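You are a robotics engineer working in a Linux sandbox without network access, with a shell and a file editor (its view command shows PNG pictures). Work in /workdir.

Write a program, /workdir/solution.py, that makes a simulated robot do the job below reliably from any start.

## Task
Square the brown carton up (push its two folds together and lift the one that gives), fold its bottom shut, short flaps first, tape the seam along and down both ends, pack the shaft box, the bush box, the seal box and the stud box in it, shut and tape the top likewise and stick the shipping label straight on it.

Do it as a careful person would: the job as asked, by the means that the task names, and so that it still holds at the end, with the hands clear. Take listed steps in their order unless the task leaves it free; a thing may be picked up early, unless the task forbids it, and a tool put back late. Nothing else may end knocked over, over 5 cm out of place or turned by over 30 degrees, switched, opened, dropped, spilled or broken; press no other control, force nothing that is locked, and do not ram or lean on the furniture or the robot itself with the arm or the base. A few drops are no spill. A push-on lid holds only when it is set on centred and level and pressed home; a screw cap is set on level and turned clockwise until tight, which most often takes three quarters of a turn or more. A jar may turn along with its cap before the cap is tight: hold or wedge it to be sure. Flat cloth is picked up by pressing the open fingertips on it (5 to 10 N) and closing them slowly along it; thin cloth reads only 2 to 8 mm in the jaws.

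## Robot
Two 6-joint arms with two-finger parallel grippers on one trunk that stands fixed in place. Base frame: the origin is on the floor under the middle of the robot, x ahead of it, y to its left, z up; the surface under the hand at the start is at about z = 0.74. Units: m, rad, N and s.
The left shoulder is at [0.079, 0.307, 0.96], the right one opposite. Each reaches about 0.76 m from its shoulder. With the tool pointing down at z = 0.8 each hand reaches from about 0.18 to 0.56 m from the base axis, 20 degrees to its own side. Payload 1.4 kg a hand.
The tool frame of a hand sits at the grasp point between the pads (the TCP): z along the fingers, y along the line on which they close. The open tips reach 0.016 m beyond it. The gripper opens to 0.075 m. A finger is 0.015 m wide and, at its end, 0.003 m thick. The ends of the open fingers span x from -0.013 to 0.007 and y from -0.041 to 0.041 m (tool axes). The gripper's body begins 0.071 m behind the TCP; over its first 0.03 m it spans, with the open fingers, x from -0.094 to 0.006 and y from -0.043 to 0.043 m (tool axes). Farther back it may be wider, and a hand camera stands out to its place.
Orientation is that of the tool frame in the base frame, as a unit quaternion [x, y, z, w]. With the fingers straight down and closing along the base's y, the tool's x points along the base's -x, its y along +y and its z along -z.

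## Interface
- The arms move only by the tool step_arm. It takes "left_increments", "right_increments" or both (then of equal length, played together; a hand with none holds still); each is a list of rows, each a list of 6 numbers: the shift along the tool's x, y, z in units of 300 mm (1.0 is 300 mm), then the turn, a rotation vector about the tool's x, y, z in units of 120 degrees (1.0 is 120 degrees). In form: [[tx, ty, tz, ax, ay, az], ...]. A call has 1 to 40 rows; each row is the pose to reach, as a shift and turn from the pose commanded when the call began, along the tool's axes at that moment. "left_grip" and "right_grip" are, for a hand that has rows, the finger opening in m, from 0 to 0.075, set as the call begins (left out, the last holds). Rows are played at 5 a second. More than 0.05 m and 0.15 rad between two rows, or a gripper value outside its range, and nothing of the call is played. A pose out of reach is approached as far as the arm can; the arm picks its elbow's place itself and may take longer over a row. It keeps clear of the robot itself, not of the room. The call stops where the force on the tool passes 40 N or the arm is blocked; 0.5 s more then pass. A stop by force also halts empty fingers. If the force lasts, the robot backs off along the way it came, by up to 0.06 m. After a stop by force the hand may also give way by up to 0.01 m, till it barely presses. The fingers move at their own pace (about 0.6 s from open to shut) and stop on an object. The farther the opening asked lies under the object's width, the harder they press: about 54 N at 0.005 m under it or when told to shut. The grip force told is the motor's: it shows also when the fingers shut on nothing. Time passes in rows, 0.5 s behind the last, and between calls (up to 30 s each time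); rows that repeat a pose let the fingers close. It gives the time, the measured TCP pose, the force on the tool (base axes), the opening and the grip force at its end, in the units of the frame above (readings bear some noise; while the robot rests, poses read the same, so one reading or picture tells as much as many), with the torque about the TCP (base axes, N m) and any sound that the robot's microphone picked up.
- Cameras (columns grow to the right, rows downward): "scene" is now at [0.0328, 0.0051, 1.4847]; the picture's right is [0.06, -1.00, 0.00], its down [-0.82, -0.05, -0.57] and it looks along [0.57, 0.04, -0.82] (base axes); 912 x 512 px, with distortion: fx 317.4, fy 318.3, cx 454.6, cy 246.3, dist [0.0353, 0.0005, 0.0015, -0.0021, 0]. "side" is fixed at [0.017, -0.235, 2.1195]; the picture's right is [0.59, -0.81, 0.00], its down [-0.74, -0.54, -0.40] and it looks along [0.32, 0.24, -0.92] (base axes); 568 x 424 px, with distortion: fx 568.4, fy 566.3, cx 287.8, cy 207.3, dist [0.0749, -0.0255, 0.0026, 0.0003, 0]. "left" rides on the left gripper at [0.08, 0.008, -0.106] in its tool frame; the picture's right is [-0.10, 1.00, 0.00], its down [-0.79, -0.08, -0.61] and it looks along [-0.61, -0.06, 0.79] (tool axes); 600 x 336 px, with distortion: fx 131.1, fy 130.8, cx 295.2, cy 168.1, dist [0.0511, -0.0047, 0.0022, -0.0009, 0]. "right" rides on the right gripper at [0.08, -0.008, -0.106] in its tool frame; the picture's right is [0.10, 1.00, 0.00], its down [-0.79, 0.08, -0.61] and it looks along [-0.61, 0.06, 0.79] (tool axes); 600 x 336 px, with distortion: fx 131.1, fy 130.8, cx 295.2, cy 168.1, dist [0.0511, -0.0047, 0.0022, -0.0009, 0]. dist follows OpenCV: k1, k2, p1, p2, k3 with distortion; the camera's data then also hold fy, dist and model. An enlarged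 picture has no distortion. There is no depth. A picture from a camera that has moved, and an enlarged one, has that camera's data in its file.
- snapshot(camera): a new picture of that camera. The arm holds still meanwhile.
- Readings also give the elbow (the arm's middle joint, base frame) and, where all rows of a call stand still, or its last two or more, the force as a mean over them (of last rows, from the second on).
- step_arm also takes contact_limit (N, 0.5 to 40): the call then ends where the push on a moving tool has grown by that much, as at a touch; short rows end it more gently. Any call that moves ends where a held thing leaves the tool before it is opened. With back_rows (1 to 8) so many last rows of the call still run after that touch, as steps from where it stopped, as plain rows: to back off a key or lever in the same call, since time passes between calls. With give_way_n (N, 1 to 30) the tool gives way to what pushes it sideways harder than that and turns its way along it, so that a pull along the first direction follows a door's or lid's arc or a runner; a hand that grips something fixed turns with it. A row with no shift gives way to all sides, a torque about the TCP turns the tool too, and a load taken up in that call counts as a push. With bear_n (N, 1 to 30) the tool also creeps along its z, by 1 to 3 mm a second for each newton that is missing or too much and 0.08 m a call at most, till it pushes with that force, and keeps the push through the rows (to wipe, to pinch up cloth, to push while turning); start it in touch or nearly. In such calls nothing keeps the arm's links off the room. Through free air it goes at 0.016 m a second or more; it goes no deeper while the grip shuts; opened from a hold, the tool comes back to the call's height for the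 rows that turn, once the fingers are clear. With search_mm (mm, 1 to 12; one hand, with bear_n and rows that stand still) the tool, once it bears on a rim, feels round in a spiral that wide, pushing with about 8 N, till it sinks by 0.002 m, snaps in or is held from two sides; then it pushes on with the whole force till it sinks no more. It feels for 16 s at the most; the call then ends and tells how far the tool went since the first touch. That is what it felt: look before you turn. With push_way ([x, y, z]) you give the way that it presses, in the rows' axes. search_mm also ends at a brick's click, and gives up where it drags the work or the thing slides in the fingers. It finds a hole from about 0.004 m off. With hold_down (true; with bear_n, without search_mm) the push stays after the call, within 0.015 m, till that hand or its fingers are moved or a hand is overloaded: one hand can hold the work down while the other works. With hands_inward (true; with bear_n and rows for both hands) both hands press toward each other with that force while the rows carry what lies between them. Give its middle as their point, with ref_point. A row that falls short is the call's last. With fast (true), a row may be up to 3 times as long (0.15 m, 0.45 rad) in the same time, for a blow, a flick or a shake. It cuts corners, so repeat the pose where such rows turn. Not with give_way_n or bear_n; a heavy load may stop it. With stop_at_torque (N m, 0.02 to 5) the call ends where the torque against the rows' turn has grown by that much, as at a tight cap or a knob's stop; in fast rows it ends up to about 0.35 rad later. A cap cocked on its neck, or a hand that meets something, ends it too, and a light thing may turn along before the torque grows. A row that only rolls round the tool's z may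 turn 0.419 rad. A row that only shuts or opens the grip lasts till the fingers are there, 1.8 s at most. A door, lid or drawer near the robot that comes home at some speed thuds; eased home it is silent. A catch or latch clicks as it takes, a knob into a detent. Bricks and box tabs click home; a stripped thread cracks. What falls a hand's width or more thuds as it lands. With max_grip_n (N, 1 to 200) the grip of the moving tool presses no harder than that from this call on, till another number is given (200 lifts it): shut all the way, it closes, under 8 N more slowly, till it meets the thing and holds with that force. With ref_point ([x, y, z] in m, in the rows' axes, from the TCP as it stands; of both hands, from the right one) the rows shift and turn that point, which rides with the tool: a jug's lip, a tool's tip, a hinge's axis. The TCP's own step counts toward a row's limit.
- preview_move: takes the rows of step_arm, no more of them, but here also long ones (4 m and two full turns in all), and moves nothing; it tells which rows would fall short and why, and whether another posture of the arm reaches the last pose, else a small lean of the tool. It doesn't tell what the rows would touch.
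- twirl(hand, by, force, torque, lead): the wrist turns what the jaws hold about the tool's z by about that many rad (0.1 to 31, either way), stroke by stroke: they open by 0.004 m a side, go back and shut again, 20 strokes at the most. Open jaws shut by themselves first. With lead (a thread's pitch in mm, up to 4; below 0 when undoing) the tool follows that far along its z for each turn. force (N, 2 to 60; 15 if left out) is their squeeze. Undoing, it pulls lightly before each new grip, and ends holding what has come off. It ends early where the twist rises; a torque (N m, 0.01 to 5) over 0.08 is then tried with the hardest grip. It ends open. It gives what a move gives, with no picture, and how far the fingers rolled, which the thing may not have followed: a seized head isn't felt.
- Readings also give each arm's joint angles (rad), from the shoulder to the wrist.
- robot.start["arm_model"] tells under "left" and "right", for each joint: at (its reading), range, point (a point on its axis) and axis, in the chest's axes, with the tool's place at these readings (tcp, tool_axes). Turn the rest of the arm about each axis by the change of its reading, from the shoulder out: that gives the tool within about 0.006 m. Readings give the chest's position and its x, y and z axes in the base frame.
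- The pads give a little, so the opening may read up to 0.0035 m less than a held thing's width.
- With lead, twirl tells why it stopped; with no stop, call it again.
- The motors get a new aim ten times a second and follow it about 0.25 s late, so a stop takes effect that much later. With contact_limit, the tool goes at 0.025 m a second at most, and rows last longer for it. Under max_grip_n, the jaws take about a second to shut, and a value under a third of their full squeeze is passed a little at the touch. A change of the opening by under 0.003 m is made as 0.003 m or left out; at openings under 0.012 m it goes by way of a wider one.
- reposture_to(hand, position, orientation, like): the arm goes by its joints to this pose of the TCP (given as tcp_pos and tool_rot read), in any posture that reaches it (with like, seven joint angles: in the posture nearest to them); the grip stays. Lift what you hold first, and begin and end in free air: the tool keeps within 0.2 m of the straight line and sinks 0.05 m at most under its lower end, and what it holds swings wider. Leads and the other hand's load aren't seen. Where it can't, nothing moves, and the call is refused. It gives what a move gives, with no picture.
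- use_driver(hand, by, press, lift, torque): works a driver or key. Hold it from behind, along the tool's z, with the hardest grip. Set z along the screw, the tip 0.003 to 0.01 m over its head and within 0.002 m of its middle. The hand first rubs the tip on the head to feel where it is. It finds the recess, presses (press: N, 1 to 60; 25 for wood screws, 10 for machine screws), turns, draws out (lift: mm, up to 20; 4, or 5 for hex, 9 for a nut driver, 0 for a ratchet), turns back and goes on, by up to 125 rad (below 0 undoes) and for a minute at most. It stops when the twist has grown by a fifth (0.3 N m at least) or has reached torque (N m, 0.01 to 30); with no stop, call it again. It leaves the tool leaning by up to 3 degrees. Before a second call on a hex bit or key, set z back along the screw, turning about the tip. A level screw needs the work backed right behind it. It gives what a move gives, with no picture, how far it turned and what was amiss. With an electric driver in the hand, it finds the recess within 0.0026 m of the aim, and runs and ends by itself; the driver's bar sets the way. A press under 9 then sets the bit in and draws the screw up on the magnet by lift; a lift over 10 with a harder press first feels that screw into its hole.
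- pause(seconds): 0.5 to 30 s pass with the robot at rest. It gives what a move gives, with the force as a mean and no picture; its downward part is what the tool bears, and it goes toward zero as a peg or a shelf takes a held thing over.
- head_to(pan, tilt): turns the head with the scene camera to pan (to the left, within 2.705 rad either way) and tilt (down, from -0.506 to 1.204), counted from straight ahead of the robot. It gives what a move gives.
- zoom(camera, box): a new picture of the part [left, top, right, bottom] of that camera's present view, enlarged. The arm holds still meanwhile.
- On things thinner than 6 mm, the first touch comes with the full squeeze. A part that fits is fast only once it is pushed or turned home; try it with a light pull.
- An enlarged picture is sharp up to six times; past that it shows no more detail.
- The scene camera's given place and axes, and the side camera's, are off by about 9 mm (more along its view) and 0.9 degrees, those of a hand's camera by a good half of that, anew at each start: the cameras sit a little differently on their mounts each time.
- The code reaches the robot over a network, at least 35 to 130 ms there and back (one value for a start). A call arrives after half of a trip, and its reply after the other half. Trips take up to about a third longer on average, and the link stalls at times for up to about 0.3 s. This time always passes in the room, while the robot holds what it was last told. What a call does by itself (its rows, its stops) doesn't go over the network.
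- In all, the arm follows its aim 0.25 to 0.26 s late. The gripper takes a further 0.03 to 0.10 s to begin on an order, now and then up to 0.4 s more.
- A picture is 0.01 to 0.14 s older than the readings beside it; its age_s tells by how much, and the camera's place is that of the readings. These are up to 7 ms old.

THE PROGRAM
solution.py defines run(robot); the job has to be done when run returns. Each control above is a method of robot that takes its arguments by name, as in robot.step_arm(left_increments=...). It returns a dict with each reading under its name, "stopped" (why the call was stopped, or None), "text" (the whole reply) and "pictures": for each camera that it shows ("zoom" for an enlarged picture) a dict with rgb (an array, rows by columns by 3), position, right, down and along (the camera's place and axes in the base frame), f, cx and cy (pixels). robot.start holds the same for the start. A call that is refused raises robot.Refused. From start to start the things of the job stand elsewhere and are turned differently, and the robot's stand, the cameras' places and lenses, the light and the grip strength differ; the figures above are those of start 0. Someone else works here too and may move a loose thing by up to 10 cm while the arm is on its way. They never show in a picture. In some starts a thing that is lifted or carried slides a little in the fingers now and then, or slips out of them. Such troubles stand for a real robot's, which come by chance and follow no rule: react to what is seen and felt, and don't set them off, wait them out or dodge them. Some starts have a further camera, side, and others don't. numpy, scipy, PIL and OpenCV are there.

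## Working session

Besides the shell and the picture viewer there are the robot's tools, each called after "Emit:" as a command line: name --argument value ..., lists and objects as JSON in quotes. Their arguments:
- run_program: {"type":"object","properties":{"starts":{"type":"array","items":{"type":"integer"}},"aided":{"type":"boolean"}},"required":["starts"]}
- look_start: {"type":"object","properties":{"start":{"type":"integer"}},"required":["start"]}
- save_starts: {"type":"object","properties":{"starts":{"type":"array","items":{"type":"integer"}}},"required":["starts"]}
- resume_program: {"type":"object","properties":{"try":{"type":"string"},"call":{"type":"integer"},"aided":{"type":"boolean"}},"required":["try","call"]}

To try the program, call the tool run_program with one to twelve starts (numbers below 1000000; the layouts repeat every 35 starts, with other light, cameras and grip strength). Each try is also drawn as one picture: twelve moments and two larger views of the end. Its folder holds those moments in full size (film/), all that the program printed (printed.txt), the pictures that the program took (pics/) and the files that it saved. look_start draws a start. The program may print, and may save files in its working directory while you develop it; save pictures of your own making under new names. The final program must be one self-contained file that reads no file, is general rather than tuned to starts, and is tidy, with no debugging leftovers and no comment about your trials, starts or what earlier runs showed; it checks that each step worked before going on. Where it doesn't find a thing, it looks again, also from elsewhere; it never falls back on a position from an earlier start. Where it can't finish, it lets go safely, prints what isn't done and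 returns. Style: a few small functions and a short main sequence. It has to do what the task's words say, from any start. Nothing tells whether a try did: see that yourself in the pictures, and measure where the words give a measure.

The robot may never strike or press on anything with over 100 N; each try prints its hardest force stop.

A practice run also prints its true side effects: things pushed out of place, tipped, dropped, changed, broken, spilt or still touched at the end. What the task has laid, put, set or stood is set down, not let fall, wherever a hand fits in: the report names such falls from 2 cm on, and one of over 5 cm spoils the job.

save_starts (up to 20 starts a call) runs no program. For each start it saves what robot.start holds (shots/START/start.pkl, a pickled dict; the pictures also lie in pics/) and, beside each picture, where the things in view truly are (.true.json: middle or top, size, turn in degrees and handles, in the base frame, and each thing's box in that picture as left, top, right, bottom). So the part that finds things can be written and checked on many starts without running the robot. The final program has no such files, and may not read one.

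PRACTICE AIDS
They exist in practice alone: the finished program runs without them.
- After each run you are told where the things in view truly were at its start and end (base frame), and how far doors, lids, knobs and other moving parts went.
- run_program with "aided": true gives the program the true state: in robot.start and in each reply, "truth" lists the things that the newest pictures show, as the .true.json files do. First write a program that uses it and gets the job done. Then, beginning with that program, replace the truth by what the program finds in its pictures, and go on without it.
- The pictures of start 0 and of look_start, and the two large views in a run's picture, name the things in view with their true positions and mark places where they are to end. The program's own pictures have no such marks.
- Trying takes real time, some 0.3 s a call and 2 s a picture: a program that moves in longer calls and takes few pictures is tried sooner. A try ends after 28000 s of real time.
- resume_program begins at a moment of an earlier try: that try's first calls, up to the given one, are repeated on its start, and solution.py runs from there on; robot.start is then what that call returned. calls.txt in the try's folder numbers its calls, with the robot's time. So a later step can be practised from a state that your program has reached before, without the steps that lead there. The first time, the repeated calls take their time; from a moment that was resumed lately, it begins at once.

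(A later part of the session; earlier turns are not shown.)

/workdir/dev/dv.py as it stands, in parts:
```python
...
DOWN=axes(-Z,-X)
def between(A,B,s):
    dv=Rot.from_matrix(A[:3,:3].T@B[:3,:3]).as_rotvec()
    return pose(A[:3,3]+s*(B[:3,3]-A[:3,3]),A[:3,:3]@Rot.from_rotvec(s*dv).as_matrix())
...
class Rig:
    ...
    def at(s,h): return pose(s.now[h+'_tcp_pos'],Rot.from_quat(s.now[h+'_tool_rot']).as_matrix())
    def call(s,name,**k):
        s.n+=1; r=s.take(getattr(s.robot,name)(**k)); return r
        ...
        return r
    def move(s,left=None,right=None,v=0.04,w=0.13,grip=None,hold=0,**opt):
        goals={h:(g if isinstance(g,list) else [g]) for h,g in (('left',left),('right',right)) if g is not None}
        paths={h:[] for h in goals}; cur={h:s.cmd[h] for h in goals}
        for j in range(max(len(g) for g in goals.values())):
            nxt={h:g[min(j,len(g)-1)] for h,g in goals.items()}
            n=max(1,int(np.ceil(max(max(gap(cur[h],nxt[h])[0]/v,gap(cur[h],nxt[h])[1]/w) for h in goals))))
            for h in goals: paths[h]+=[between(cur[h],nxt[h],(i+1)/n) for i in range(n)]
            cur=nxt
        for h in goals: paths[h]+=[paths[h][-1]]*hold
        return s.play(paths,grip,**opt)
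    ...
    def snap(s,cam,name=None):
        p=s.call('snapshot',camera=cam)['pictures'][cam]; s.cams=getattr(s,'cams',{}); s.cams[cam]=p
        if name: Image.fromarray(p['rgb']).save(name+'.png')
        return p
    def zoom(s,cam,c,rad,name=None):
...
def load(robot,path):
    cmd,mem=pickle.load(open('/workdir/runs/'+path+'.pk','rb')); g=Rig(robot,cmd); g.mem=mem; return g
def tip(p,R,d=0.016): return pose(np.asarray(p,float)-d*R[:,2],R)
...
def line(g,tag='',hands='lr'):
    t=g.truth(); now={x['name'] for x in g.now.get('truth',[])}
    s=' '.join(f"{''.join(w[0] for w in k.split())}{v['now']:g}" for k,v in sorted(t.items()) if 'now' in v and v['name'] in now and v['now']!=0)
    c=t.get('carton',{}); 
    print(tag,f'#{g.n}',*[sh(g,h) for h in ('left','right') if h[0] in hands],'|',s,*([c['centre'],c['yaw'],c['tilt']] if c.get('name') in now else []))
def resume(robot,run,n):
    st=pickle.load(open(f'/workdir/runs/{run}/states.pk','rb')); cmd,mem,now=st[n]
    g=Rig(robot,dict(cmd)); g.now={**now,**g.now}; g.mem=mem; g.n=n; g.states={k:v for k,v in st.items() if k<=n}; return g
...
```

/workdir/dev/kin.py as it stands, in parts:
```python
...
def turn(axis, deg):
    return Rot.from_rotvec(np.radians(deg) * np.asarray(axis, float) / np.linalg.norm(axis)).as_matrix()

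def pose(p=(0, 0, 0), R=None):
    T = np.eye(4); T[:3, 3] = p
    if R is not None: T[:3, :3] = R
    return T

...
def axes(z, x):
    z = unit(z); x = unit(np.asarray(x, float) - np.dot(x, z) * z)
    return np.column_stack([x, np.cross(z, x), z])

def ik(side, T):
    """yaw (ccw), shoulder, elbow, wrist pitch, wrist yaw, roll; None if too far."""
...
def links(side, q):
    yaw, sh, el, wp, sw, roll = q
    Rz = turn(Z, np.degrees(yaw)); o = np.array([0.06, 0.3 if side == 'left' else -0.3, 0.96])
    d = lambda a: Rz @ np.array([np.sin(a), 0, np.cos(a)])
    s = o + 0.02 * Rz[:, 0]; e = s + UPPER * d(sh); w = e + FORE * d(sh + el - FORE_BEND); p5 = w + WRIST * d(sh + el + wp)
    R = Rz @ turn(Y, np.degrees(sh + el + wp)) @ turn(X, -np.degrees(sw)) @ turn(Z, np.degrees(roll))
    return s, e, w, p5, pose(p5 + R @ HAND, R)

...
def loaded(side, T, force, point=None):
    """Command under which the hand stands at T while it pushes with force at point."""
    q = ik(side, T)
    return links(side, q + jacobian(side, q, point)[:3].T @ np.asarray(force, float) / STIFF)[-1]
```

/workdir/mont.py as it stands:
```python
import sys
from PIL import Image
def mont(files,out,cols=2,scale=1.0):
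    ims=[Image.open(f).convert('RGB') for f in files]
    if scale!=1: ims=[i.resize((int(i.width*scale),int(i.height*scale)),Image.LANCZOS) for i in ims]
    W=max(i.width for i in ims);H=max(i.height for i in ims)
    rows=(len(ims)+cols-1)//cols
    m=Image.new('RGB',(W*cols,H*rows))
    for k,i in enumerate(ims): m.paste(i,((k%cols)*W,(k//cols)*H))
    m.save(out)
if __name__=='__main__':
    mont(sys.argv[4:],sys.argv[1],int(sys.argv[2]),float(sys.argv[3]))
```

Emit:
resume_program --try "012_start31" --call 45 --aided true

```text
start 31: the program ran to its end; ended at 148 s after 10 calls; force stops 0; side effects: none; picture: runs/015_start31/film.png
truly, at the start (base frame, m): brown carton middle [0.357, 0.168, 0.742], turned -90.0 degrees; shaft box middle [0.648, 0.315, 0.765], turned 13.0 degrees; brown carton inside top [0.313, 0.167, 0.828], turned -90.0 degrees; bush box middle [0.5, 0.406, 0.757], turned 10.0 degrees; seal box middle [0.57, 0.203, 0.753], turned 54.0 degrees; stud box middle [0.367, 0.39, 0.754], turned -4.0 degrees; shipping label middle [0.3, -0.462, 0.815], turned -118.0 degrees; brown carton back bottom flap middle [0.265, -0.003, 0.752], turned to 0.0 degrees (shut 90.0, open 0.0); brown carton back wall middle [0.359, -0.002, 0.752], turned to 178.0 degrees (shut 90.0, open 0.0); brown carton left bottom flap middle [0.267, 0.202, 0.749], turned to 0.0 degrees (shut 90.0, open 0.0); brown carton left wall middle [0.357, 0.203, 0.749], turned to 2.0 degrees (shut 90.0, open 0.0); brown carton back top flap middle [0.452, -0.001, 0.752], turned to 0.0 degrees (shut 90.0, open 0.0); brown carton front bottom flap middle [0.264, 0.167, 0.742], turned to 0.0 degrees (shut 90.0, open 0.0); brown carton left top flap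 middle [0.447, 0.204, 0.749], turned to 0.0 degrees (shut 90.0, open 0.0); brown carton front top flap middle [0.451, 0.168, 0.742], turned to 0.0 degrees (shut 90.0, open 0.0); red tape gun middle [0.48, -0.273, 0.769], turned 5.0 degrees
truly, at the end (base frame, m): brown carton middle [0.342, 0.175, 0.742], turned -83.0 degrees; shaft box middle [0.648, 0.315, 0.765], turned 13.0 degrees; brown carton inside top [0.298, 0.17, 0.828], turned -83.0 degrees; bush box middle [0.5, 0.406, 0.757], turned 10.0 degrees; seal box middle [0.57, 0.203, 0.753], turned 54.0 degrees; stud box middle [0.365, 0.341, 0.754], turned 9.0 degrees; shipping label middle [0.3, -0.462, 0.815], turned -118.0 degrees; brown carton back wall middle [0.362, 0.019, 0.809], turned to 158.1 degrees (shut 90.0, open 0.0); brown carton back top flap middle [0.455, 0.031, 0.809], turned to 0.0 degrees (shut 90.0, open 0.0); brown carton left top flap middle [0.426, 0.228, 0.777], turned to 0.3 degrees (shut 90.0, open 0.0); brown carton left wall middle [0.336, 0.217, 0.777], turned to 21.9 degrees (shut 90.0, open 0.0); brown carton back bottom flap middle [0.269, 0.007, 0.809], turned to 0.0 degrees (shut 90.0, open 0.0); brown carton right bottom flap middle [0.278, -0.034, 0.774], turned to -0.0 degrees (shut 90.0, open 0.0); brown carton front top flap middle [0.435, 0.187, 0.742], turned to 0.5 degrees (shut 90.0, open 0.0); brown carton left bottom flap middle [0.247, 0.205, 0.777], turned to 0.0 degrees (shut 90.0, open 0.0); brown carton front bottom flap middle [0.249, 0.163, 0.742], turned to 0.0 degrees (shut 90.0, open 0.0)
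truly, parts that move: brown carton back bottom flap turns from 90 (shut) to 0 (open) degrees: 0 at the start, 0 to 0 on the way, 0 at the end; brown carton back wall turns from 90 (shut) to 0 (open) degrees: 178 at the start, 86 to 178 on the way, 158.1 at the end; brown carton left bottom flap turns from 90 (shut) to 0 (open) degrees: 0 at the start, 0 to 0 on the way, 0 at the end; brown carton left wall turns from 90 (shut) to 0 (open) degrees: 2 at the start, 2 to 94 on the way, 21.9 at the end; brown carton back top flap turns from 90 (shut) to 0 (open) degrees: 0 at the start, 0 to 0 on the way, 0 at the end; brown carton front bottom flap turns from 90 (shut) to 0 (open) degrees: 0 at the start, 0 to 0 on the way, 0 at the end; brown carton left top flap turns from 90 (shut) to 0 (open) degrees: 0 at the start, 0 to 0.3 on the way, 0.3 at the end; brown carton front top flap turns from 90 (shut) to 0 (open) degrees: 0 at the start, 0 to 0.5 on the way, 0.5 at the end
pre #48 L(347,331,834) d(-0,-1,-1) r(0,0,-0) F(-0,1,2) o75 R(348,-52,839) d(1,0,4) r(0,-1,-0) F(0,1,2) o75 | bw167.1 ltf0.3 lw12.9 rw12.9 [0.342, 0.16, 0.742] -83.0 0
touch #49 L(350,275,837) d(3,3,2) r(0,-1,0) F(2,4,-4) o75 R(348,7,838) d(1,-1,3) r(0,-1,-0) F(-0,-1,3) o75 | bw167.7 ltf0.3 lw12.3 rw12.3 [0.342, 0.173, 0.742] -83.0 0
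sq #50 L(338,260,842) d(4,4,2) r(1,-2,0) F(1,3,-0) o75 R(334,41,859) d(1,-1,-1) r(-0,-0,-0) F(-1,-1,2) o75 | bw160.7 ltf0.3 lw19.3 rw19.3 [0.342, 0.175, 0.742] -83.0 0
up #52 L(356,207,928) d(-1,-0,-2) r(-0,0,-0) F(1,0,-4) o75 R(354,-12,944) d(-2,-1,-2) r(-0,0,-0) F(-1,-2,-0) o75 | bw158.1 ltf0.3 lw21.9 rw21.9 [0.342, 0.175, 0.742] -83.0 0
p-30 #53 L(364,207,937) d(-1,0,1) r(0,-0,0) F(-2,-1,-2) o75 R(367,-11,955) d(-0,0,2) r(0,-0,-0) F(-3,-1,0) o75 | bw158.1 ltf0.3 lw21.9 rw21.9 [0.342, 0.175, 0.742] -83.0 0
p0 #54 L(374,208,941) d(-1,1,1) r(-0,-1,0) F(-2,-2,1) o75 R(377,-14,950) d(-1,-0,1) r(0,-1,0) F(-3,-1,-2) o75 | bw158.1 ftf0.5 ltf0.3 lw21.9 rw21.9 [0.342, 0.175, 0.742] -83.0 0
  MARGIN left 5 6 -0.06 [0.3861 0.2068 0.9378] [ 0.1804  0.7104  1.5655  1.6003 -0.814  -1.3188]
  STOP 55  ['row 6 (row 6: joint 4 at its end (1 is at the shoulder); short by 0.002 m and 0.07 rad)']
```

View /workdir/runs/015_start31/film.png

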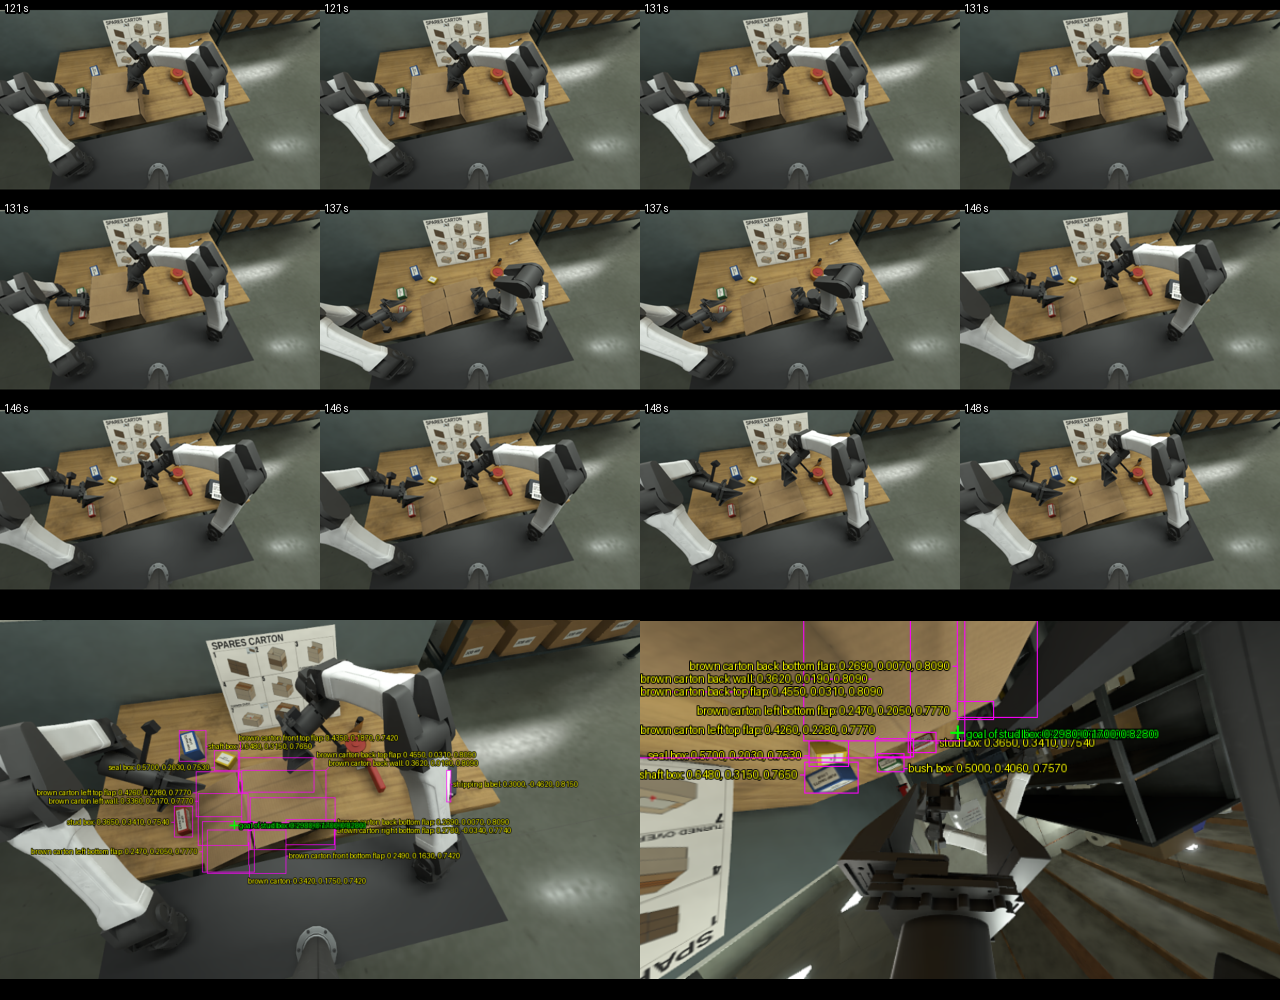

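```bash
cd /workdir; cat > solution.py <<'E'
import sys; sys.path.insert(0,'/workdir/dev')
from dv import *
def hand(side,c,p,s,out=0,F=0,half=0.12):
    sg=1 if side=='left' else -1
    z=np.array([0,-sg*np.sin(np.radians(s)),-np.cos(np.radians(s))]); R=turn(Y,p)@axes(z,sg*Z)
    P=np.array(c)+sg*(half+out)*Y
    return loaded(side,tip(P,R),-sg*F*Y,P)
def both(c,p,s,**k): return {h:hand(h,c,p,s,**k) for h in ('left','right')}
def up(T,d): return pose(T[:3,3]+np.array(d),T[:3,:3])
def run(robot):
    g=resume(robot,'012_start31',45); c=np.array([0.356,0.14,0.83])
    g.move(left=[up(g.at('left'),[0,0.015,0.01]),up(g.at('left'),[0,0.04,0.1])],right=[up(g.cmd['right'],[0,0,0.03]),up(g.cmd['right'],[0,-0.16,0.03])],v=0.02); g.snap('scene'); line(g,'off')
    for i in range(2): g.call('pause',seconds=15); line(g,'15s','')
    b=both(c,-60,50,out=0.07)
    g.move(left=[up(b['left'],[0,0,0.04]),b['left']],right=[up(b['right'],[0,-0.02,0.1]),b['right']],grip={'left':0.075,'right':0.075}); g.snap('scene'); line(g,'pre')
    g.move(**both(c,-60,50),v=0.015); line(g,'touch')
    g.move(**both(c,-60,50,F=8),v=0.01); line(g,'sq')
    g.zoom('scene',c,0.25,'a')
    c2=np.array([0.38,0.07,0.91])
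    g.move(**both(c2,-60,50,F=8),v=0.015); line(g,'up')
    for p in (-35,-10,15):
        seq=[both(c2,q,50,F=8) for q in np.arange(p-20,p+1,5)]
        g.move(left=[b['left'] for b in seq],right=[b['right'] for b in seq]); line(g,f'p{p}')
    g.zoom('scene',c2,0.25,'b')
    g.end()
E
```

```text
(no output)
```

Emit:
resume_program --try "012_start31" --call 45 --aided true

```text
start 31: the program ran to its end; ended at 134 s after 1 calls; force stops 0; side effects: none; picture: runs/016_start31/film.png
truly, at the start (base frame, m): brown carton middle [0.357, 0.168, 0.742], turned -90.0 degrees; shaft box middle [0.648, 0.315, 0.765], turned 13.0 degrees; brown carton inside top [0.313, 0.167, 0.828], turned -90.0 degrees; bush box middle [0.5, 0.406, 0.757], turned 10.0 degrees; seal box middle [0.57, 0.203, 0.753], turned 54.0 degrees; stud box middle [0.367, 0.39, 0.754], turned -4.0 degrees; shipping label middle [0.3, -0.462, 0.815], turned -118.0 degrees; brown carton back bottom flap middle [0.265, -0.003, 0.752], turned to 0.0 degrees (shut 90.0, open 0.0); brown carton back wall middle [0.359, -0.002, 0.752], turned to 178.0 degrees (shut 90.0, open 0.0); brown carton left bottom flap middle [0.267, 0.202, 0.749], turned to 0.0 degrees (shut 90.0, open 0.0); brown carton left wall middle [0.357, 0.203, 0.749], turned to 2.0 degrees (shut 90.0, open 0.0); brown carton back top flap middle [0.452, -0.001, 0.752], turned to 0.0 degrees (shut 90.0, open 0.0); brown carton front bottom flap middle [0.264, 0.167, 0.742], turned to 0.0 degrees (shut 90.0, open 0.0); brown carton left top flap middle [0.447, 0.204, 0.749], turned to 0.0 degrees (shut 90.0, open 0.0); brown carton front top flap middle [0.451, 0.168, 0.742], turned to 0.0 degrees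 (shut 90.0, open 0.0); red tape gun middle [0.48, -0.273, 0.769], turned 5.0 degrees
truly, at the end (base frame, m): brown carton middle [0.356, 0.14, 0.742], turned -91.0 degrees; shaft box middle [0.648, 0.315, 0.765], turned 13.0 degrees; bush box middle [0.5, 0.406, 0.757], turned 10.0 degrees; seal box middle [0.57, 0.203, 0.753], turned 54.0 degrees; stud box middle [0.366, 0.389, 0.754], turned -4.0 degrees; shipping label middle [0.3, -0.462, 0.815], turned -118.0 degrees; brown carton left wall middle [0.359, 0.268, 0.828], turned to 94.0 degrees (shut 90.0, open 0.0); brown carton left top flap middle [0.448, 0.266, 0.828], turned to 0.3 degrees (shut 90.0, open 0.0); brown carton left bottom flap middle [0.269, 0.269, 0.828], turned to 0.0 degrees (shut 90.0, open 0.0); brown carton right wall middle [0.354, 0.024, 0.829], turned to 94.0 degrees (shut 90.0, open 0.0); brown carton back wall middle [0.357, 0.152, 0.915], turned to 86.0 degrees (shut 90.0, open 0.0); brown carton right top flap middle [0.444, 0.022, 0.828], turned to -0.0 degrees (shut 90.0, open 0.0); brown carton right bottom flap middle [0.264, 0.025, 0.828], turned to -0.0 degrees (shut 90.0, open 0.0); brown carton back top flap middle [0.45, 0.15, 0.915], turned to 0.0 degrees (shut 90.0, open 0.0); brown carton back bottom flap middle [0.263, 0.153, 0.915], turned to 0.0 degrees (shut 90.0, open 0.0); brown carton front bottom flap middle [0.263, 0.141, 0.742], turned to 0.0 degrees (shut 90.0, open 0.0)
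truly, parts that move: brown carton back bottom flap turns from 90 (shut) to 0 (open) degrees: 0 at the start, 0 to 0 on the way, 0 at the end; brown carton back wall turns from 90 (shut) to 0 (open) degrees: 178 at the start, 86 to 178 on the way, 86 at the end; brown carton left bottom flap turns from 90 (shut) to 0 (open) degrees: 0 at the start, 0 to 0 on the way, 0 at the end; brown carton left wall turns from 90 (shut) to 0 (open) degrees: 2 at the start, 2 to 94 on the way, 94 at the end; brown carton back top flap turns from 90 (shut) to 0 (open) degrees: 0 at the start, 0 to 0 on the way, 0 at the end; brown carton front bottom flap turns from 90 (shut) to 0 (open) degrees: 0 at the start, 0 to 0 on the way, 0 at the end; brown carton left top flap turns from 90 (shut) to 0 (open) degrees: 0 at the start, 0 to 0.3 on the way, 0.3 at the end; brown carton front top flap turns from 90 (shut) to 0 (open) degrees: 0 at the start, 0 to 0 on the way, 0 at the end
  MARGIN left 10 11 -0.02 [0.3616 0.335  0.8716] [ 0.4897  0.8958  1.4463  1.559  -0.9041  0.8138]
  STOP 46  ['row 11 (row 11: joint 4 at its end (1 is at the shoulder); short by 0.005 m and 0.0 rad)']
```

```bash
cd /workdir; python3 - <<'E'
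s=open('dev/dv.py').read()
s=s.replace("def move(s,left=None,right=None,v=0.04,w=0.13,grip=None,hold=0,**opt):","def move(s,left=None,right=None,v=0.04,w=0.13,grip=None,hold=0,j=False,**opt):")
s=s.replace("for j in range(max(len(g) for g in goals.values())):\n            nxt={h:g[min(j,len(g)-1)] for h,g in goals.items()}","for k in range(max(len(g) for g in goals.values())):\n            nxt={h:g[min(k,len(g)-1)] for h,g in goals.items()}")
s=s.replace("""            for h in goals: paths[h]+=[between(cur[h],nxt[h],(i+1)/n) for i in range(n)]
""","""            if j:
                n=int(n*1.4)+1
                for h in goals:
                    a,b=ik(h,cur[h]),ik(h,nxt[h]); paths[h]+=[links(h,a+(b-a)*(i+1)/n)[-1] for i in range(n)]
            else:
                for h in goals: paths[h]+=[between(cur[h],nxt[h],(i+1)/n) for i in range(n)]
""")
s+='''
def up(T,d): return pose(T[:3,3]+np.array(d,float),T[:3,:3])
'''
open('dev/dv.py','w').write(s)
s=open('solution.py').read()
s=s.replace("up(g.at('left'),[0,0.04,0.1])]","pose([0.356,0.335,0.86],turn(Y,-15)@g.at('left')[:3,:3])]").replace("grip={'left':0.075,'right':0.075})","grip={'left':0.075,'right':0.075},j=True)")
open('solution.py','w').write(s)
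E
```

```text
(no output)
```

Emit:
resume_program --try "012_start31" --call 45 --aided true

```text
start 31: the program ran to its end; ended at 183 s after 14 calls; force stops 0; side effects: spares carton right is still touched; spares carton back top is still touched; spares carton right top is still touched; picture: runs/017_start31/film.png
truly, at the start (base frame, m): brown carton middle [0.357, 0.168, 0.742], turned -90.0 degrees; shaft box middle [0.648, 0.315, 0.765], turned 13.0 degrees; brown carton inside top [0.313, 0.167, 0.828], turned -90.0 degrees; bush box middle [0.5, 0.406, 0.757], turned 10.0 degrees; seal box middle [0.57, 0.203, 0.753], turned 54.0 degrees; stud box middle [0.367, 0.39, 0.754], turned -4.0 degrees; shipping label middle [0.3, -0.462, 0.815], turned -118.0 degrees; brown carton back bottom flap middle [0.265, -0.003, 0.752], turned to 0.0 degrees (shut 90.0, open 0.0); brown carton back wall middle [0.359, -0.002, 0.752], turned to 178.0 degrees (shut 90.0, open 0.0); brown carton left bottom flap middle [0.267, 0.202, 0.749], turned to 0.0 degrees (shut 90.0, open 0.0); brown carton left wall middle [0.357, 0.203, 0.749], turned to 2.0 degrees (shut 90.0, open 0.0); brown carton back top flap middle [0.452, -0.001, 0.752], turned to 0.0 degrees (shut 90.0, open 0.0); brown carton front bottom flap middle [0.264, 0.167, 0.742], turned to 0.0 degrees (shut 90.0, open 0.0); brown carton left top flap middle [0.447, 0.204, 0.749], turned to 0.0 degrees (shut 90.0, open 0.0); brown carton front top flap middle [0.451, 0.168, 0.742], turned to 0.0 degrees (shut 90.0, open 0.0); red tape gun middle [0.48, -0.273, 0.769], turned 5.0 degrees
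truly, at the end (base frame, m): brown carton middle [0.354, 0.115, 0.764], turned -90.0 degrees; shaft box middle [0.648, 0.315, 0.765], turned 13.0 degrees; bush box middle [0.5, 0.406, 0.757], turned 10.0 degrees; seal box middle [0.57, 0.203, 0.753], turned 54.0 degrees; stud box middle [0.372, 0.359, 0.754], turned 4.0 degrees; shipping label middle [0.3, -0.462, 0.815], turned -118.0 degrees; brown carton right wall middle [0.358, -0.025, 0.866], turned to 67.4 degrees (shut 90.0, open 0.0); brown carton right top flap middle [0.448, -0.024, 0.861], turned to 3.0 degrees (shut 90.0, open 0.0); brown carton left wall middle [0.36, 0.216, 0.83], turned to 67.4 degrees (shut 90.0, open 0.0); brown carton left top flap middle [0.45, 0.215, 0.824], turned to -0.5 degrees (shut 90.0, open 0.0); brown carton back wall middle [0.364, 0.076, 0.932], turned to 112.6 degrees (shut 90.0, open 0.0); brown carton right bottom flap middle [0.268, -0.022, 0.872], turned to 1.1 degrees (shut 90.0, open 0.0); brown carton back top flap middle [0.458, 0.074, 0.926], turned to 0.6 degrees (shut 90.0, open 0.0); brown carton left bottom flap middle [0.271, 0.218, 0.835], turned to 0.0 degrees (shut 90.0, open 0.0); brown carton back bottom flap middle [0.27, 0.078, 0.938], turned to 0.2 degrees (shut 90.0, open 0.0); brown carton front top flap middle [0.448, 0.114, 0.76], turned to 3.2 degrees (shut 90.0, open 0.0)
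truly, parts that move: brown carton back bottom flap turns from 90 (shut) to 0 (open) degrees: 0 at the start, 0 to 0.2 on the way, 0.2 at the end; brown carton back wall turns from 90 (shut) to 0 (open) degrees: 178 at the start, 86 to 178 on the way, 112.6 at the end; brown carton left bottom flap turns from 90 (shut) to 0 (open) degrees: 0 at the start, 0 to 0 on the way, 0 at the end; brown carton left wall turns from 90 (shut) to 0 (open) degrees: 2 at the start, 2 to 94 on the way, 67.4 at the end; brown carton back top flap turns from 90 (shut) to 0 (open) degrees: 0 at the start, 0 to 0.6 on the way, 0.6 at the end; brown carton front bottom flap turns from 90 (shut) to 0 (open) degrees: 0 at the start, 0 to 1.2 on the way, 0.9 at the end; brown carton left top flap turns from 90 (shut) to 0 (open) degrees: 0 at the start, -0.5 to 0.3 on the way, -0.5 at the end; brown carton front top flap turns from 90 (shut) to 0 (open) degrees: 0 at the start, 0 to 3.2 on the way, 3.2 at the end
off #47 L(354,335,857) d(-2,0,-3) r(-0,1,-0) F(-0,-2,-1) o0 R(357,-78,968) d(0,1,-3) r(-0,-0,-0) F(4,1,1) o0 | bw86 ltf0.3 lw94 rw94 [0.356, 0.14, 0.742] -91.0 0
15s #48 | bw86 ltf0.3 lw94 rw94 [0.356, 0.14, 0.742] -91.0 0
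15s #49 | bw86 ltf0.3 lw94 rw94 [0.356, 0.14, 0.742] -91.0 0
  MARGIN right 31 32 -0.01 [ 0.3471 -0.0623  0.8351] [ 0.6977  0.5757  2.8768 -1.5452  0.2315 -1.2345]
pre #51 L(347,342,836) d(-0,0,1) r(1,0,-0) F(-1,-2,1) o75 R(348,-62,839) d(1,-0,4) r(-0,-0,-0) F(1,1,5) o75 | bw86 ltf0.3 lw94 rw94 [0.356, 0.14, 0.742] -91.0 0
touch #52 L(351,279,835) d(4,7,0) r(1,-1,1) F(0,5,1) o75 R(347,4,837) d(0,-4,2) r(-0,-0,-1) F(-2,-4,2) o75 | bw88.9 ltf0.3 lw91.1 rbf0.9 rw91.1 [0.358, 0.138, 0.742] -91.0 0
sq #53 L(350,277,835) d(16,21,-5) r(4,-3,3) F(2,9,-0) o75 R(346,6,838) d(13,-36,-22) r(-5,2,-8) F(1,-9,-2) o75 | bw88.6 ltf0.3 lw91.4 rbf2.1 rw91.4 [0.358, 0.137, 0.742] -90.0 0
up #55 L(372,205,914) d(15,18,-5) r(3,-1,5) F(0,9,-2) o75 R(371,-65,913) d(14,-32,-21) r(-4,2,-9) F(-0,-8,-6) o75 | bw88.9 ltf0.3 lw91.1 rbf4.2 rw91.1 [0.348, 0.066, 0.78] -90.0 17
p-35 #56 L(373,203,920) d(10,15,-6) r(4,-2,2) F(-1,7,2) o75 R(371,-61,916) d(5,-29,-25) r(-6,2,-6) F(-1,-8,-3) o75 | bbf0.2 btf0.1 bw101.9 fbf1.2 ltf0.3 lw78.1 rbf1.1 rw78.1 [0.357, 0.093, 0.745] -89.0 2
p-10 #57 L(380,203,927) d(9,16,-3) r(3,-3,1) F(-2,8,2) o75 R(390,-59,930) d(15,-25,-10) r(-5,-3,-4) F(-6,-13,-2) o75 | bbf0.2 btf0.1 bw107.1 fbf0.9 ltf-0.3 lw72.9 rbf1.1 rw72.9 [0.355, 0.103, 0.757] -87.0 7
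p15 #58 L(388,197,931) d(7,10,1) r(1,-2,2) F(-1,5,1) o75 R(380,-51,927) d(-2,-16,-9) r(-4,1,-2) F(-5,-6,-2) o75 | bbf0.2 btf0.6 bw112.6 fbf0.9 ltf-0.5 lw67.4 rbf1.1 rtf3 rw67.4 [0.354, 0.115, 0.764] -90.0 10
```

```bash
cd /workdir; python3 mont.py v/a.png 2 0.9 runs/017_start31/a.png runs/017_start31/b.png
```

```text
(no output)
```

View /workdir/v/a.png

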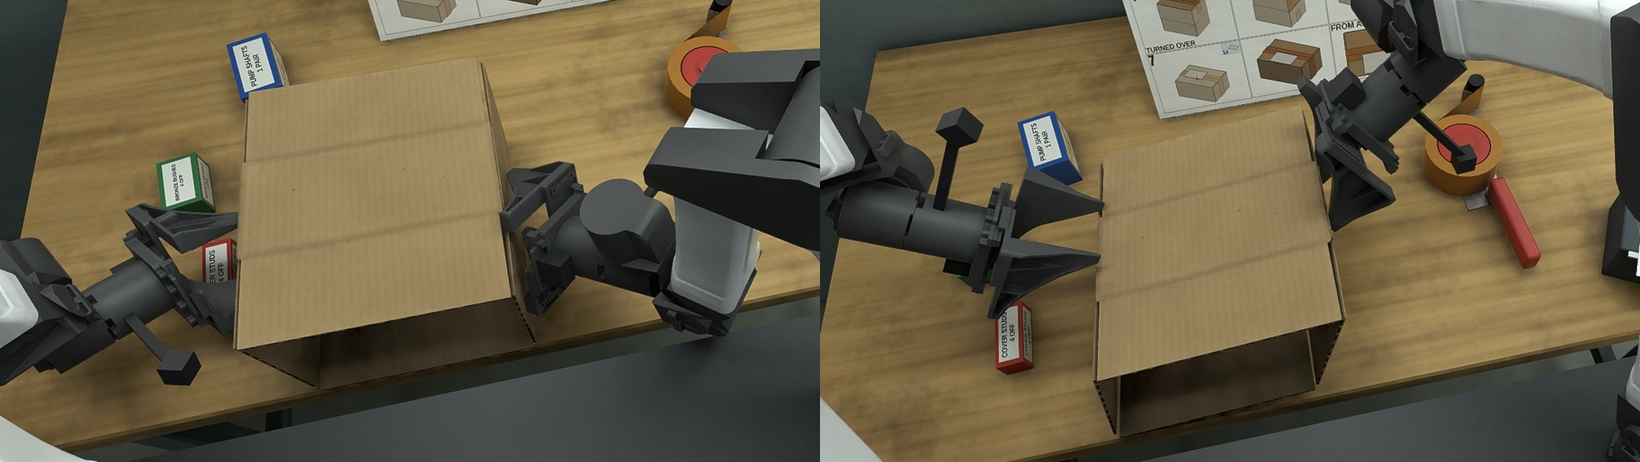

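```bash
cd /workdir; cat > dev/ov.py <<'E'
import sys,pickle,cv2,numpy as np
sys.path.insert(0,'/workdir/dev')
from kin import *
def proj(c,P):
    d=np.asarray(P)-c['position']; z=d@np.array(c['along'])
    return np.stack([c['cx']+c['f']*(d@np.array(c['right']))/z,c['cy']+c['f']*(d@np.array(c['down']))/z],-1)
def box(x,y,z): return np.array([[a,b,c] for a in x for b in y for c in z])
def parts(o,side):
    out=[]
    for s in (1,-1):
        f=np.array([[0.007,0,0.016],[-0.008,0,0.016],[0.007,0.003,0.016],[-0.008,0.003,0.016],[0.004,0,-0.068],[-0.088,0,-0.068],[0.004,0.02,-0.068],[-0.088,0.02,-0.068]])
        f[:,1]=s*(f[:,1]+o/2); out.append(f)
    out.append(box((-0.094,0.006),(-0.043,0.043),(-0.071,-0.095)))
    out.append(box((-0.074,-0.014),(-0.03,0.03),(-0.095,-0.2)))
    yc=0.008 if side=='left' else -0.008
    out.append(box((0.068,0.098),(yc-.015,yc+.015),(-0.10,-0.13)))
    return out
if __name__=='__main__':
    ims=[]
    for n,oo in zip(sys.argv[1::2],sys.argv[2::2]):
        c=pickle.load(open(n+'.pkl','rb')); im=cv2.imread(n+'.png'); im=cv2.resize(im,None,fx=2,fy=2,interpolation=cv2.INTER_CUBIC)
        im=(255*(im/255.)**0.6).astype(np.uint8)
        for h,side in (('L','left'),('R','right')):
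            T=c[h]
            for k,p in enumerate(parts(float(oo),side)):
                uv=proj(c,p@T[:3,:3].T+T[:3,3])*2
                for i in range(8):
                    for b in (1,2,4):
                        if not i&b: cv2.line(im,tuple(uv[i].astype(int).tolist()),tuple(uv[i|b].astype(int).tolist()),[(0,255,0),(0,255,255),(255,255,0),(255,0,255),(0,0,255)][k],1,cv2.LINE_AA)
        ims.append(im)
    cv2.imwrite('/workdir/v/a.png',np.vstack(ims))
E
python3 dev/ov.py runs/017_start31/b 0.075
```

```text
(no output)
```

View /workdir/v/a.png

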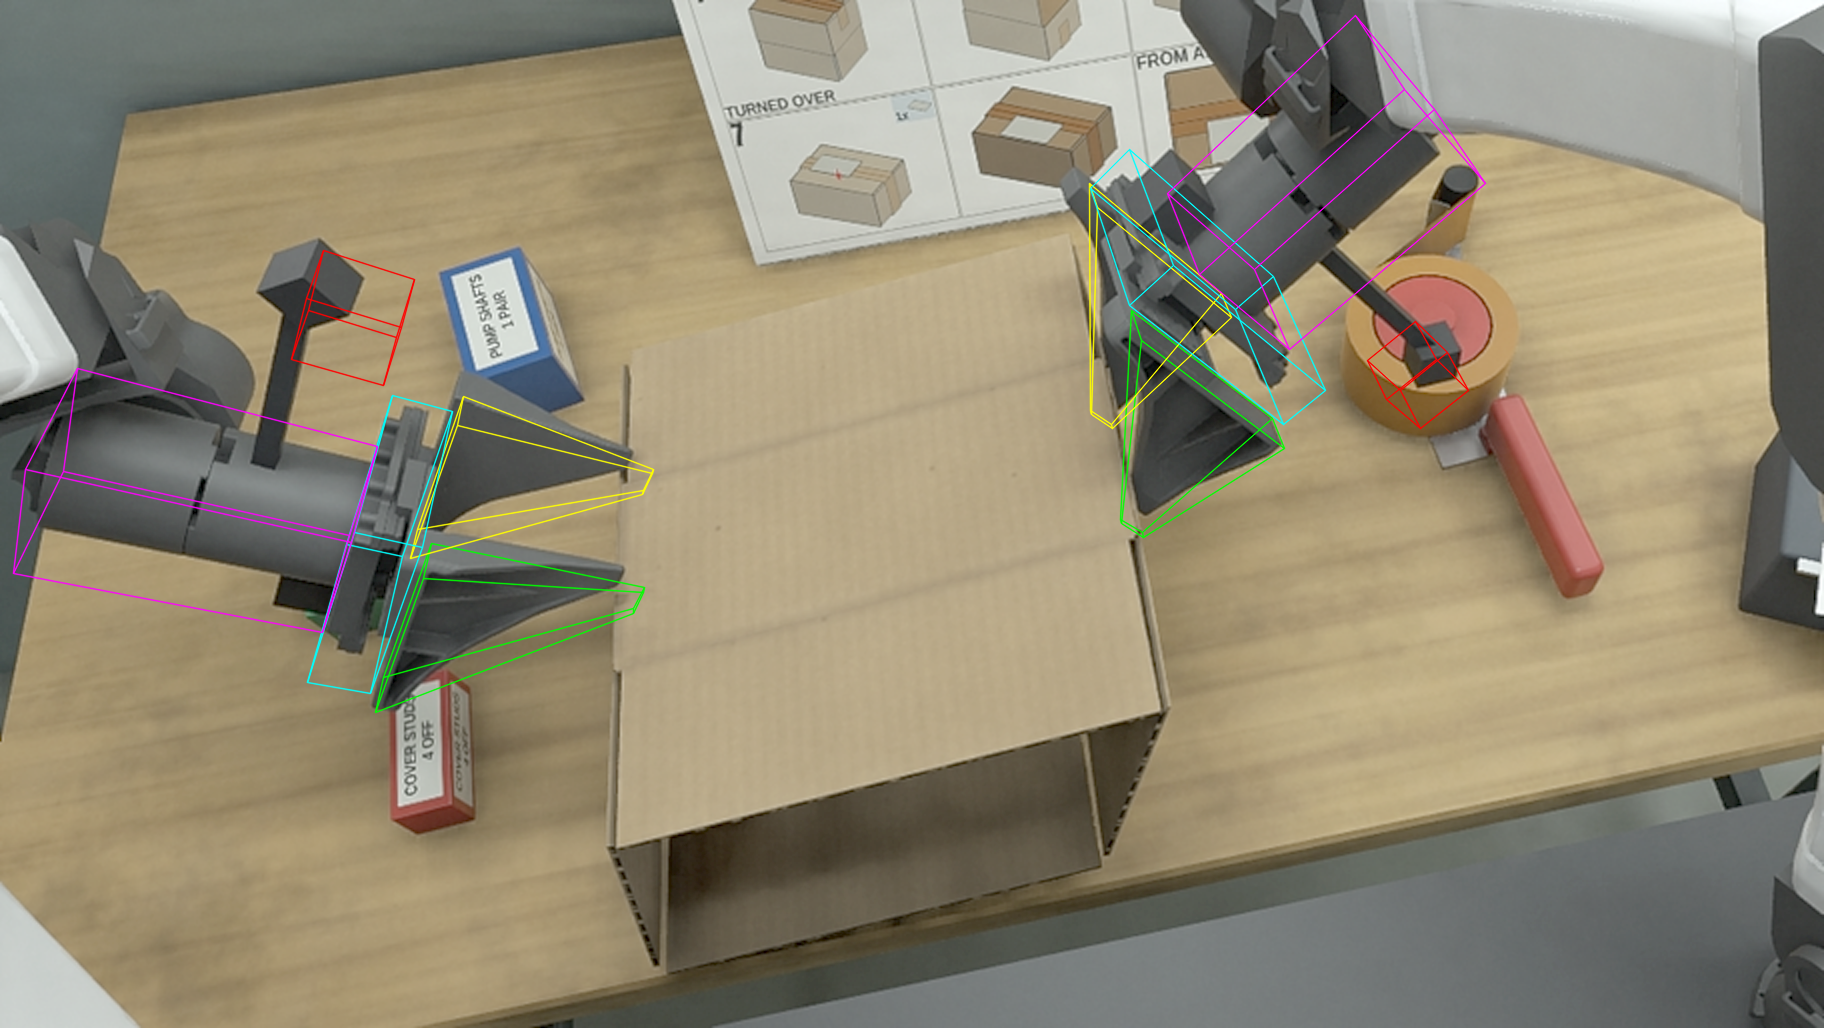

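```bash
cd /workdir; cat > solution.py <<'E'
import sys; sys.path.insert(0,'/workdir/dev')
from dv import *
def both(c,p,s=55,out=0,F=0,half=0.12):
    R=turn(Y,p)@axes([0,-np.sin(np.radians(s)),-np.cos(np.radians(s))],Z)
    P=np.array(c)+(half+out)*Y; Q=np.array(c)-(half+out)*Y
    return dict(left=loaded('left',tip(P-0.007*R[:,0]*0,R),-F*Y,P),right=loaded('right',tip(Q,turn(X,45)@DOWN),F*Y,Q))
def run(robot):
    g=resume(robot,'017_start31',49); c=np.array([0.356,0.14,0.85]); F=10
    b=both(c,-65,out=0.04)
    g.move(left=[up(b['left'],[0,0,0.03]),b['left']],right=[b['right']],grip={'left':0.075},j=True); g.snap('scene'); line(g,'pre')
    g.move(**both(c,-65),v=0.015); line(g,'touch')
    g.move(**both(c,-65,F=F),v=0.01); line(g,'sq')
    g.zoom('scene',c,0.25,'a')
    c2=np.array([0.38,0.05,0.92])
    g.move(**both(c+0.06*Z,-65,F=F),v=0.015); line(g,'up')
    g.move(**both(c2,-65,F=F),v=0.015); line(g,'over')
    for p in (-40,-15,10):
        seq=[both(c2,q,F=F) for q in np.arange(p-20,p+1,5)]
        g.move(left=[b['left'] for b in seq],right=[b['right'] for b in seq]); line(g,f'p{p}')
    g.zoom('scene',c2,0.25,'b')
    g.end()
E
```

```text
(no output)
```

Emit:
resume_program --try "017_start31" --call 49 --aided true

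```text
start 31: the program ran to its end; ended at 180 s after 11 calls; force stops 0; side effects: none; picture: runs/018_start31/film.png
truly, at the start (base frame, m): brown carton middle [0.357, 0.168, 0.742], turned -90.0 degrees; shaft box middle [0.648, 0.315, 0.765], turned 13.0 degrees; brown carton inside top [0.313, 0.167, 0.828], turned -90.0 degrees; bush box middle [0.5, 0.406, 0.757], turned 10.0 degrees; seal box middle [0.57, 0.203, 0.753], turned 54.0 degrees; stud box middle [0.367, 0.39, 0.754], turned -4.0 degrees; shipping label middle [0.3, -0.462, 0.815], turned -118.0 degrees; brown carton back bottom flap middle [0.265, -0.003, 0.752], turned to 0.0 degrees (shut 90.0, open 0.0); brown carton back wall middle [0.359, -0.002, 0.752], turned to 178.0 degrees (shut 90.0, open 0.0); brown carton left bottom flap middle [0.267, 0.202, 0.749], turned to 0.0 degrees (shut 90.0, open 0.0); brown carton left wall middle [0.357, 0.203, 0.749], turned to 2.0 degrees (shut 90.0, open 0.0); brown carton back top flap middle [0.452, -0.001, 0.752], turned to 0.0 degrees (shut 90.0, open 0.0); brown carton front bottom flap middle [0.264, 0.167, 0.742], turned to 0.0 degrees (shut 90.0, open 0.0); brown carton left top flap middle [0.447, 0.204, 0.749], turned to 0.0 degrees (shut 90.0, open 0.0); brown carton front top flap middle [0.451, 0.168, 0.742], turned to 0.0 degrees (shut 90.0, open 0.0); red tape gun middle [0.48, -0.273, 0.769], turned 5.0 degrees
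truly, at the end (base frame, m): brown carton middle [0.352, 0.092, 0.742], turned -82.0 degrees; shaft box middle [0.648, 0.315, 0.765], turned 13.0 degrees; bush box middle [0.5, 0.406, 0.757], turned 10.0 degrees; seal box middle [0.57, 0.203, 0.753], turned 54.0 degrees; stud box middle [0.366, 0.389, 0.754], turned -4.0 degrees; shipping label middle [0.3, -0.462, 0.815], turned -118.0 degrees; brown carton back wall middle [0.357, 0.062, 0.913], turned to 100.3 degrees (shut 90.0, open 0.0); brown carton right wall middle [0.372, -0.044, 0.827], turned to 79.7 degrees (shut 90.0, open 0.0); brown carton back top flap middle [0.449, 0.076, 0.912], turned to 0.3 degrees (shut 90.0, open 0.0); brown carton left wall middle [0.336, 0.197, 0.828], turned to 79.7 degrees (shut 90.0, open 0.0); brown carton left top flap middle [0.425, 0.21, 0.828], turned to 0.9 degrees (shut 90.0, open 0.0); brown carton right top flap middle [0.461, -0.03, 0.827], turned to -0.0 degrees (shut 90.0, open 0.0); brown carton right bottom flap middle [0.283, -0.057, 0.827], turned to 0.0 degrees (shut 90.0, open 0.0); brown carton back bottom flap middle [0.264, 0.048, 0.913], turned to 0.2 degrees (shut 90.0, open 0.0); brown carton left bottom flap middle [0.248, 0.184, 0.828], turned to 0.0 degrees (shut 90.0, open 0.0); brown carton front bottom flap middle [0.259, 0.078, 0.742], turned to 0.9 degrees (shut 90.0, open 0.0)
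truly, parts that move: brown carton back bottom flap turns from 90 (shut) to 0 (open) degrees: 0 at the start, 0 to 0.2 on the way, 0.2 at the end; brown carton back wall turns from 90 (shut) to 0 (open) degrees: 178 at the start, 86 to 178 on the way, 100.3 at the end; brown carton left bottom flap turns from 90 (shut) to 0 (open) degrees: 0 at the start, 0 to 0 on the way, 0 at the end; brown carton left wall turns from 90 (shut) to 0 (open) degrees: 2 at the start, 2 to 94 on the way, 79.7 at the end; brown carton back top flap turns from 90 (shut) to 0 (open) degrees: 0 at the start, 0 to 0.3 on the way, 0.3 at the end; brown carton front bottom flap turns from 90 (shut) to 0 (open) degrees: 0 at the start, 0 to 1.1 on the way, 0.9 at the end; brown carton left top flap turns from 90 (shut) to 0 (open) degrees: 0 at the start, 0 to 0.9 on the way, 0.9 at the end; brown carton front top flap turns from 90 (shut) to 0 (open) degrees: 0 at the start, 0 to 0 on the way, 0 at the end
pre #51 L(347,314,856) d(-1,0,2) r(0,0,-0) F(-1,-2,3) o75 R(357,-30,864) d(1,1,3) r(0,-0,-0) F(0,-1,1) o0 | bw86 ltf0.3 lw94 rw94 [0.356, 0.14, 0.742] -91.0 0
touch #52 L(348,276,852) d(1,3,-1) r(0,-0,0) F(0,6,-4) o75 R(354,6,862) d(-2,-2,1) r(-0,0,-0) F(-5,-3,1) o0 | bw92.4 ltf0.3 lw87.6 rw87.6 [0.357, 0.139, 0.742] -91.0 0
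sq #53 L(347,274,853) d(11,18,-6) r(4,-3,2) F(0,8,2) o75 R(357,9,863) d(1,-29,-22) r(-7,2,-3) F(-7,-12,0) o0 | bw89 fbf0.1 ltf0.3 lw91 rw91 [0.358, 0.134, 0.742] -90.0 0
up #55 L(347,272,912) d(10,15,-5) r(4,-2,2) F(2,7,-2) o75 R(358,7,915) d(4,-29,-29) r(-7,2,-4) F(-1,-9,-3) o0 | bw87.3 ltf0.3 lw92.7 rw92.7 [0.358, 0.133, 0.797] -90.0 2
over #56 L(370,183,925) d(15,16,-2) r(2,-1,5) F(-3,10,2) o75 R(381,-82,926) d(6,-27,-24) r(-8,-0,-3) F(-0,-8,-1) o0 | bw88.6 ltf0.3 lw91.4 rw91.4 [0.38, 0.046, 0.809] -90.0 1
p-40 #57 L(362,169,933) d(1,2,-2) r(1,-0,1) F(3,4,-2) o75 R(375,-64,940) d(-0,-9,-10) r(-3,0,-1) F(0,-3,-1) o0 | bbf0.1 btf0.2 bw125.4 fbf1.1 ltf0.9 lw54.6 rw54.6 [0.354, 0.081, 0.785] -82.0 21
p-15 #58 L(368,167,940) d(-0,0,2) r(-0,-0,0) F(-5,-2,2) o75 R(374,-61,941) d(-1,-7,-8) r(-2,0,-1) F(-0,-2,-0) o0 | bbf0.1 btf0.2 bw114.4 fbf1.1 ltf0.9 lw65.6 rw65.6 [0.354, 0.079, 0.776] -81.0 17
p10 #59 L(378,167,940) d(0,0,0) r(0,-0,0) F(2,2,-1) o75 R(373,-59,943) d(-3,-4,-7) r(-2,1,-0) F(-0,-2,-0) o0 | bbf0.2 btf0.3 bw100.3 fbf0.9 ltf0.9 lw79.7 rw79.7 [0.352, 0.092, 0.742] -82.0 0
```

```bash
cd /workdir; d=$(ls -d runs/*|tail -1); python3 mont.py v/a.png 2 0.9 $d/a.png $d/b.png
```

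```text
(no output)
```

View /workdir/v/a.png

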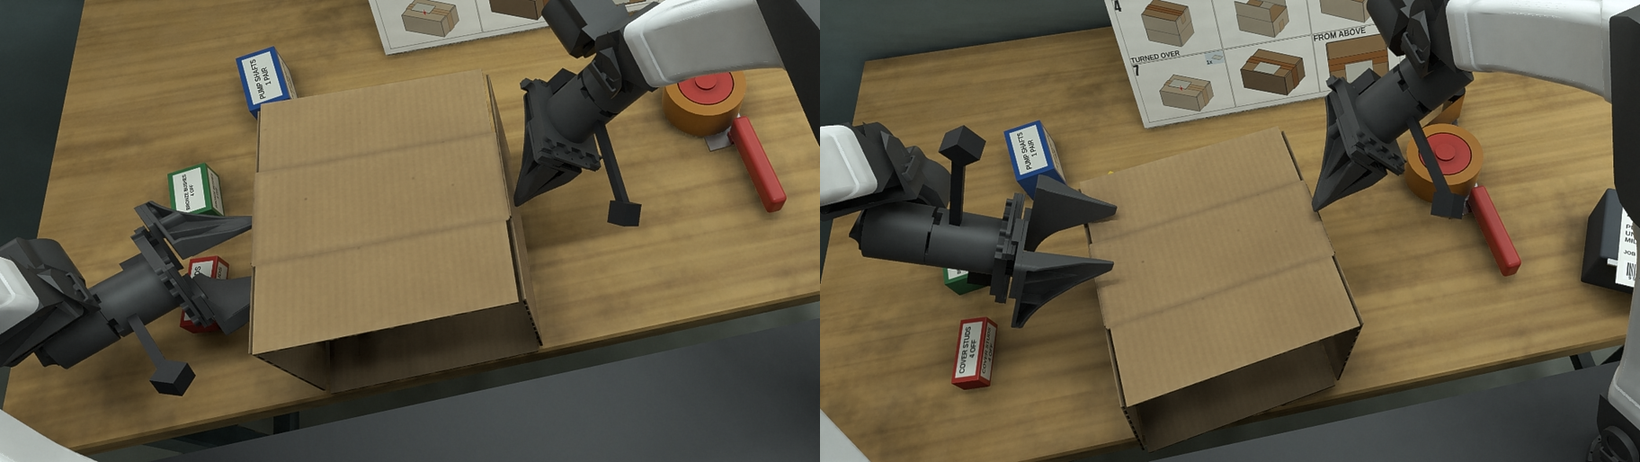

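```bash
cd /workdir; cat > solution.py <<'E'
import sys; sys.path.insert(0,'/workdir/dev')
from dv import *
def both(c,p,s=55,out=0,F=0,half=0.12):
    R=turn(Y,p)@axes([0,-np.sin(np.radians(s)),-np.cos(np.radians(s))],Z)
    P=np.array(c)+(half+out)*Y; Q=np.array(c)-(half+out)*Y
    return dict(left=loaded('left',tip(P-0.007*R[:,0]*0,R),-F*Y,P),right=loaded('right',tip(Q,turn(X,45)@DOWN),F*Y,Q))
def run(robot):
    g=resume(robot,'018_start31',56); F=10
    c2=np.array([0.38,0.05,0.92])
    g.zoom('scene',c2,0.2,'a')
    for p in (-62,-59,-55,-50,-45,-40):
        g.move(**both(c2,p,F=F),w=0.02); line(g,f'p{p}')
        if p in (-55,-50,-45): g.zoom('scene',c2,0.2,f'p{-p}')
    g.end()
E
```

```text
(no output)
```

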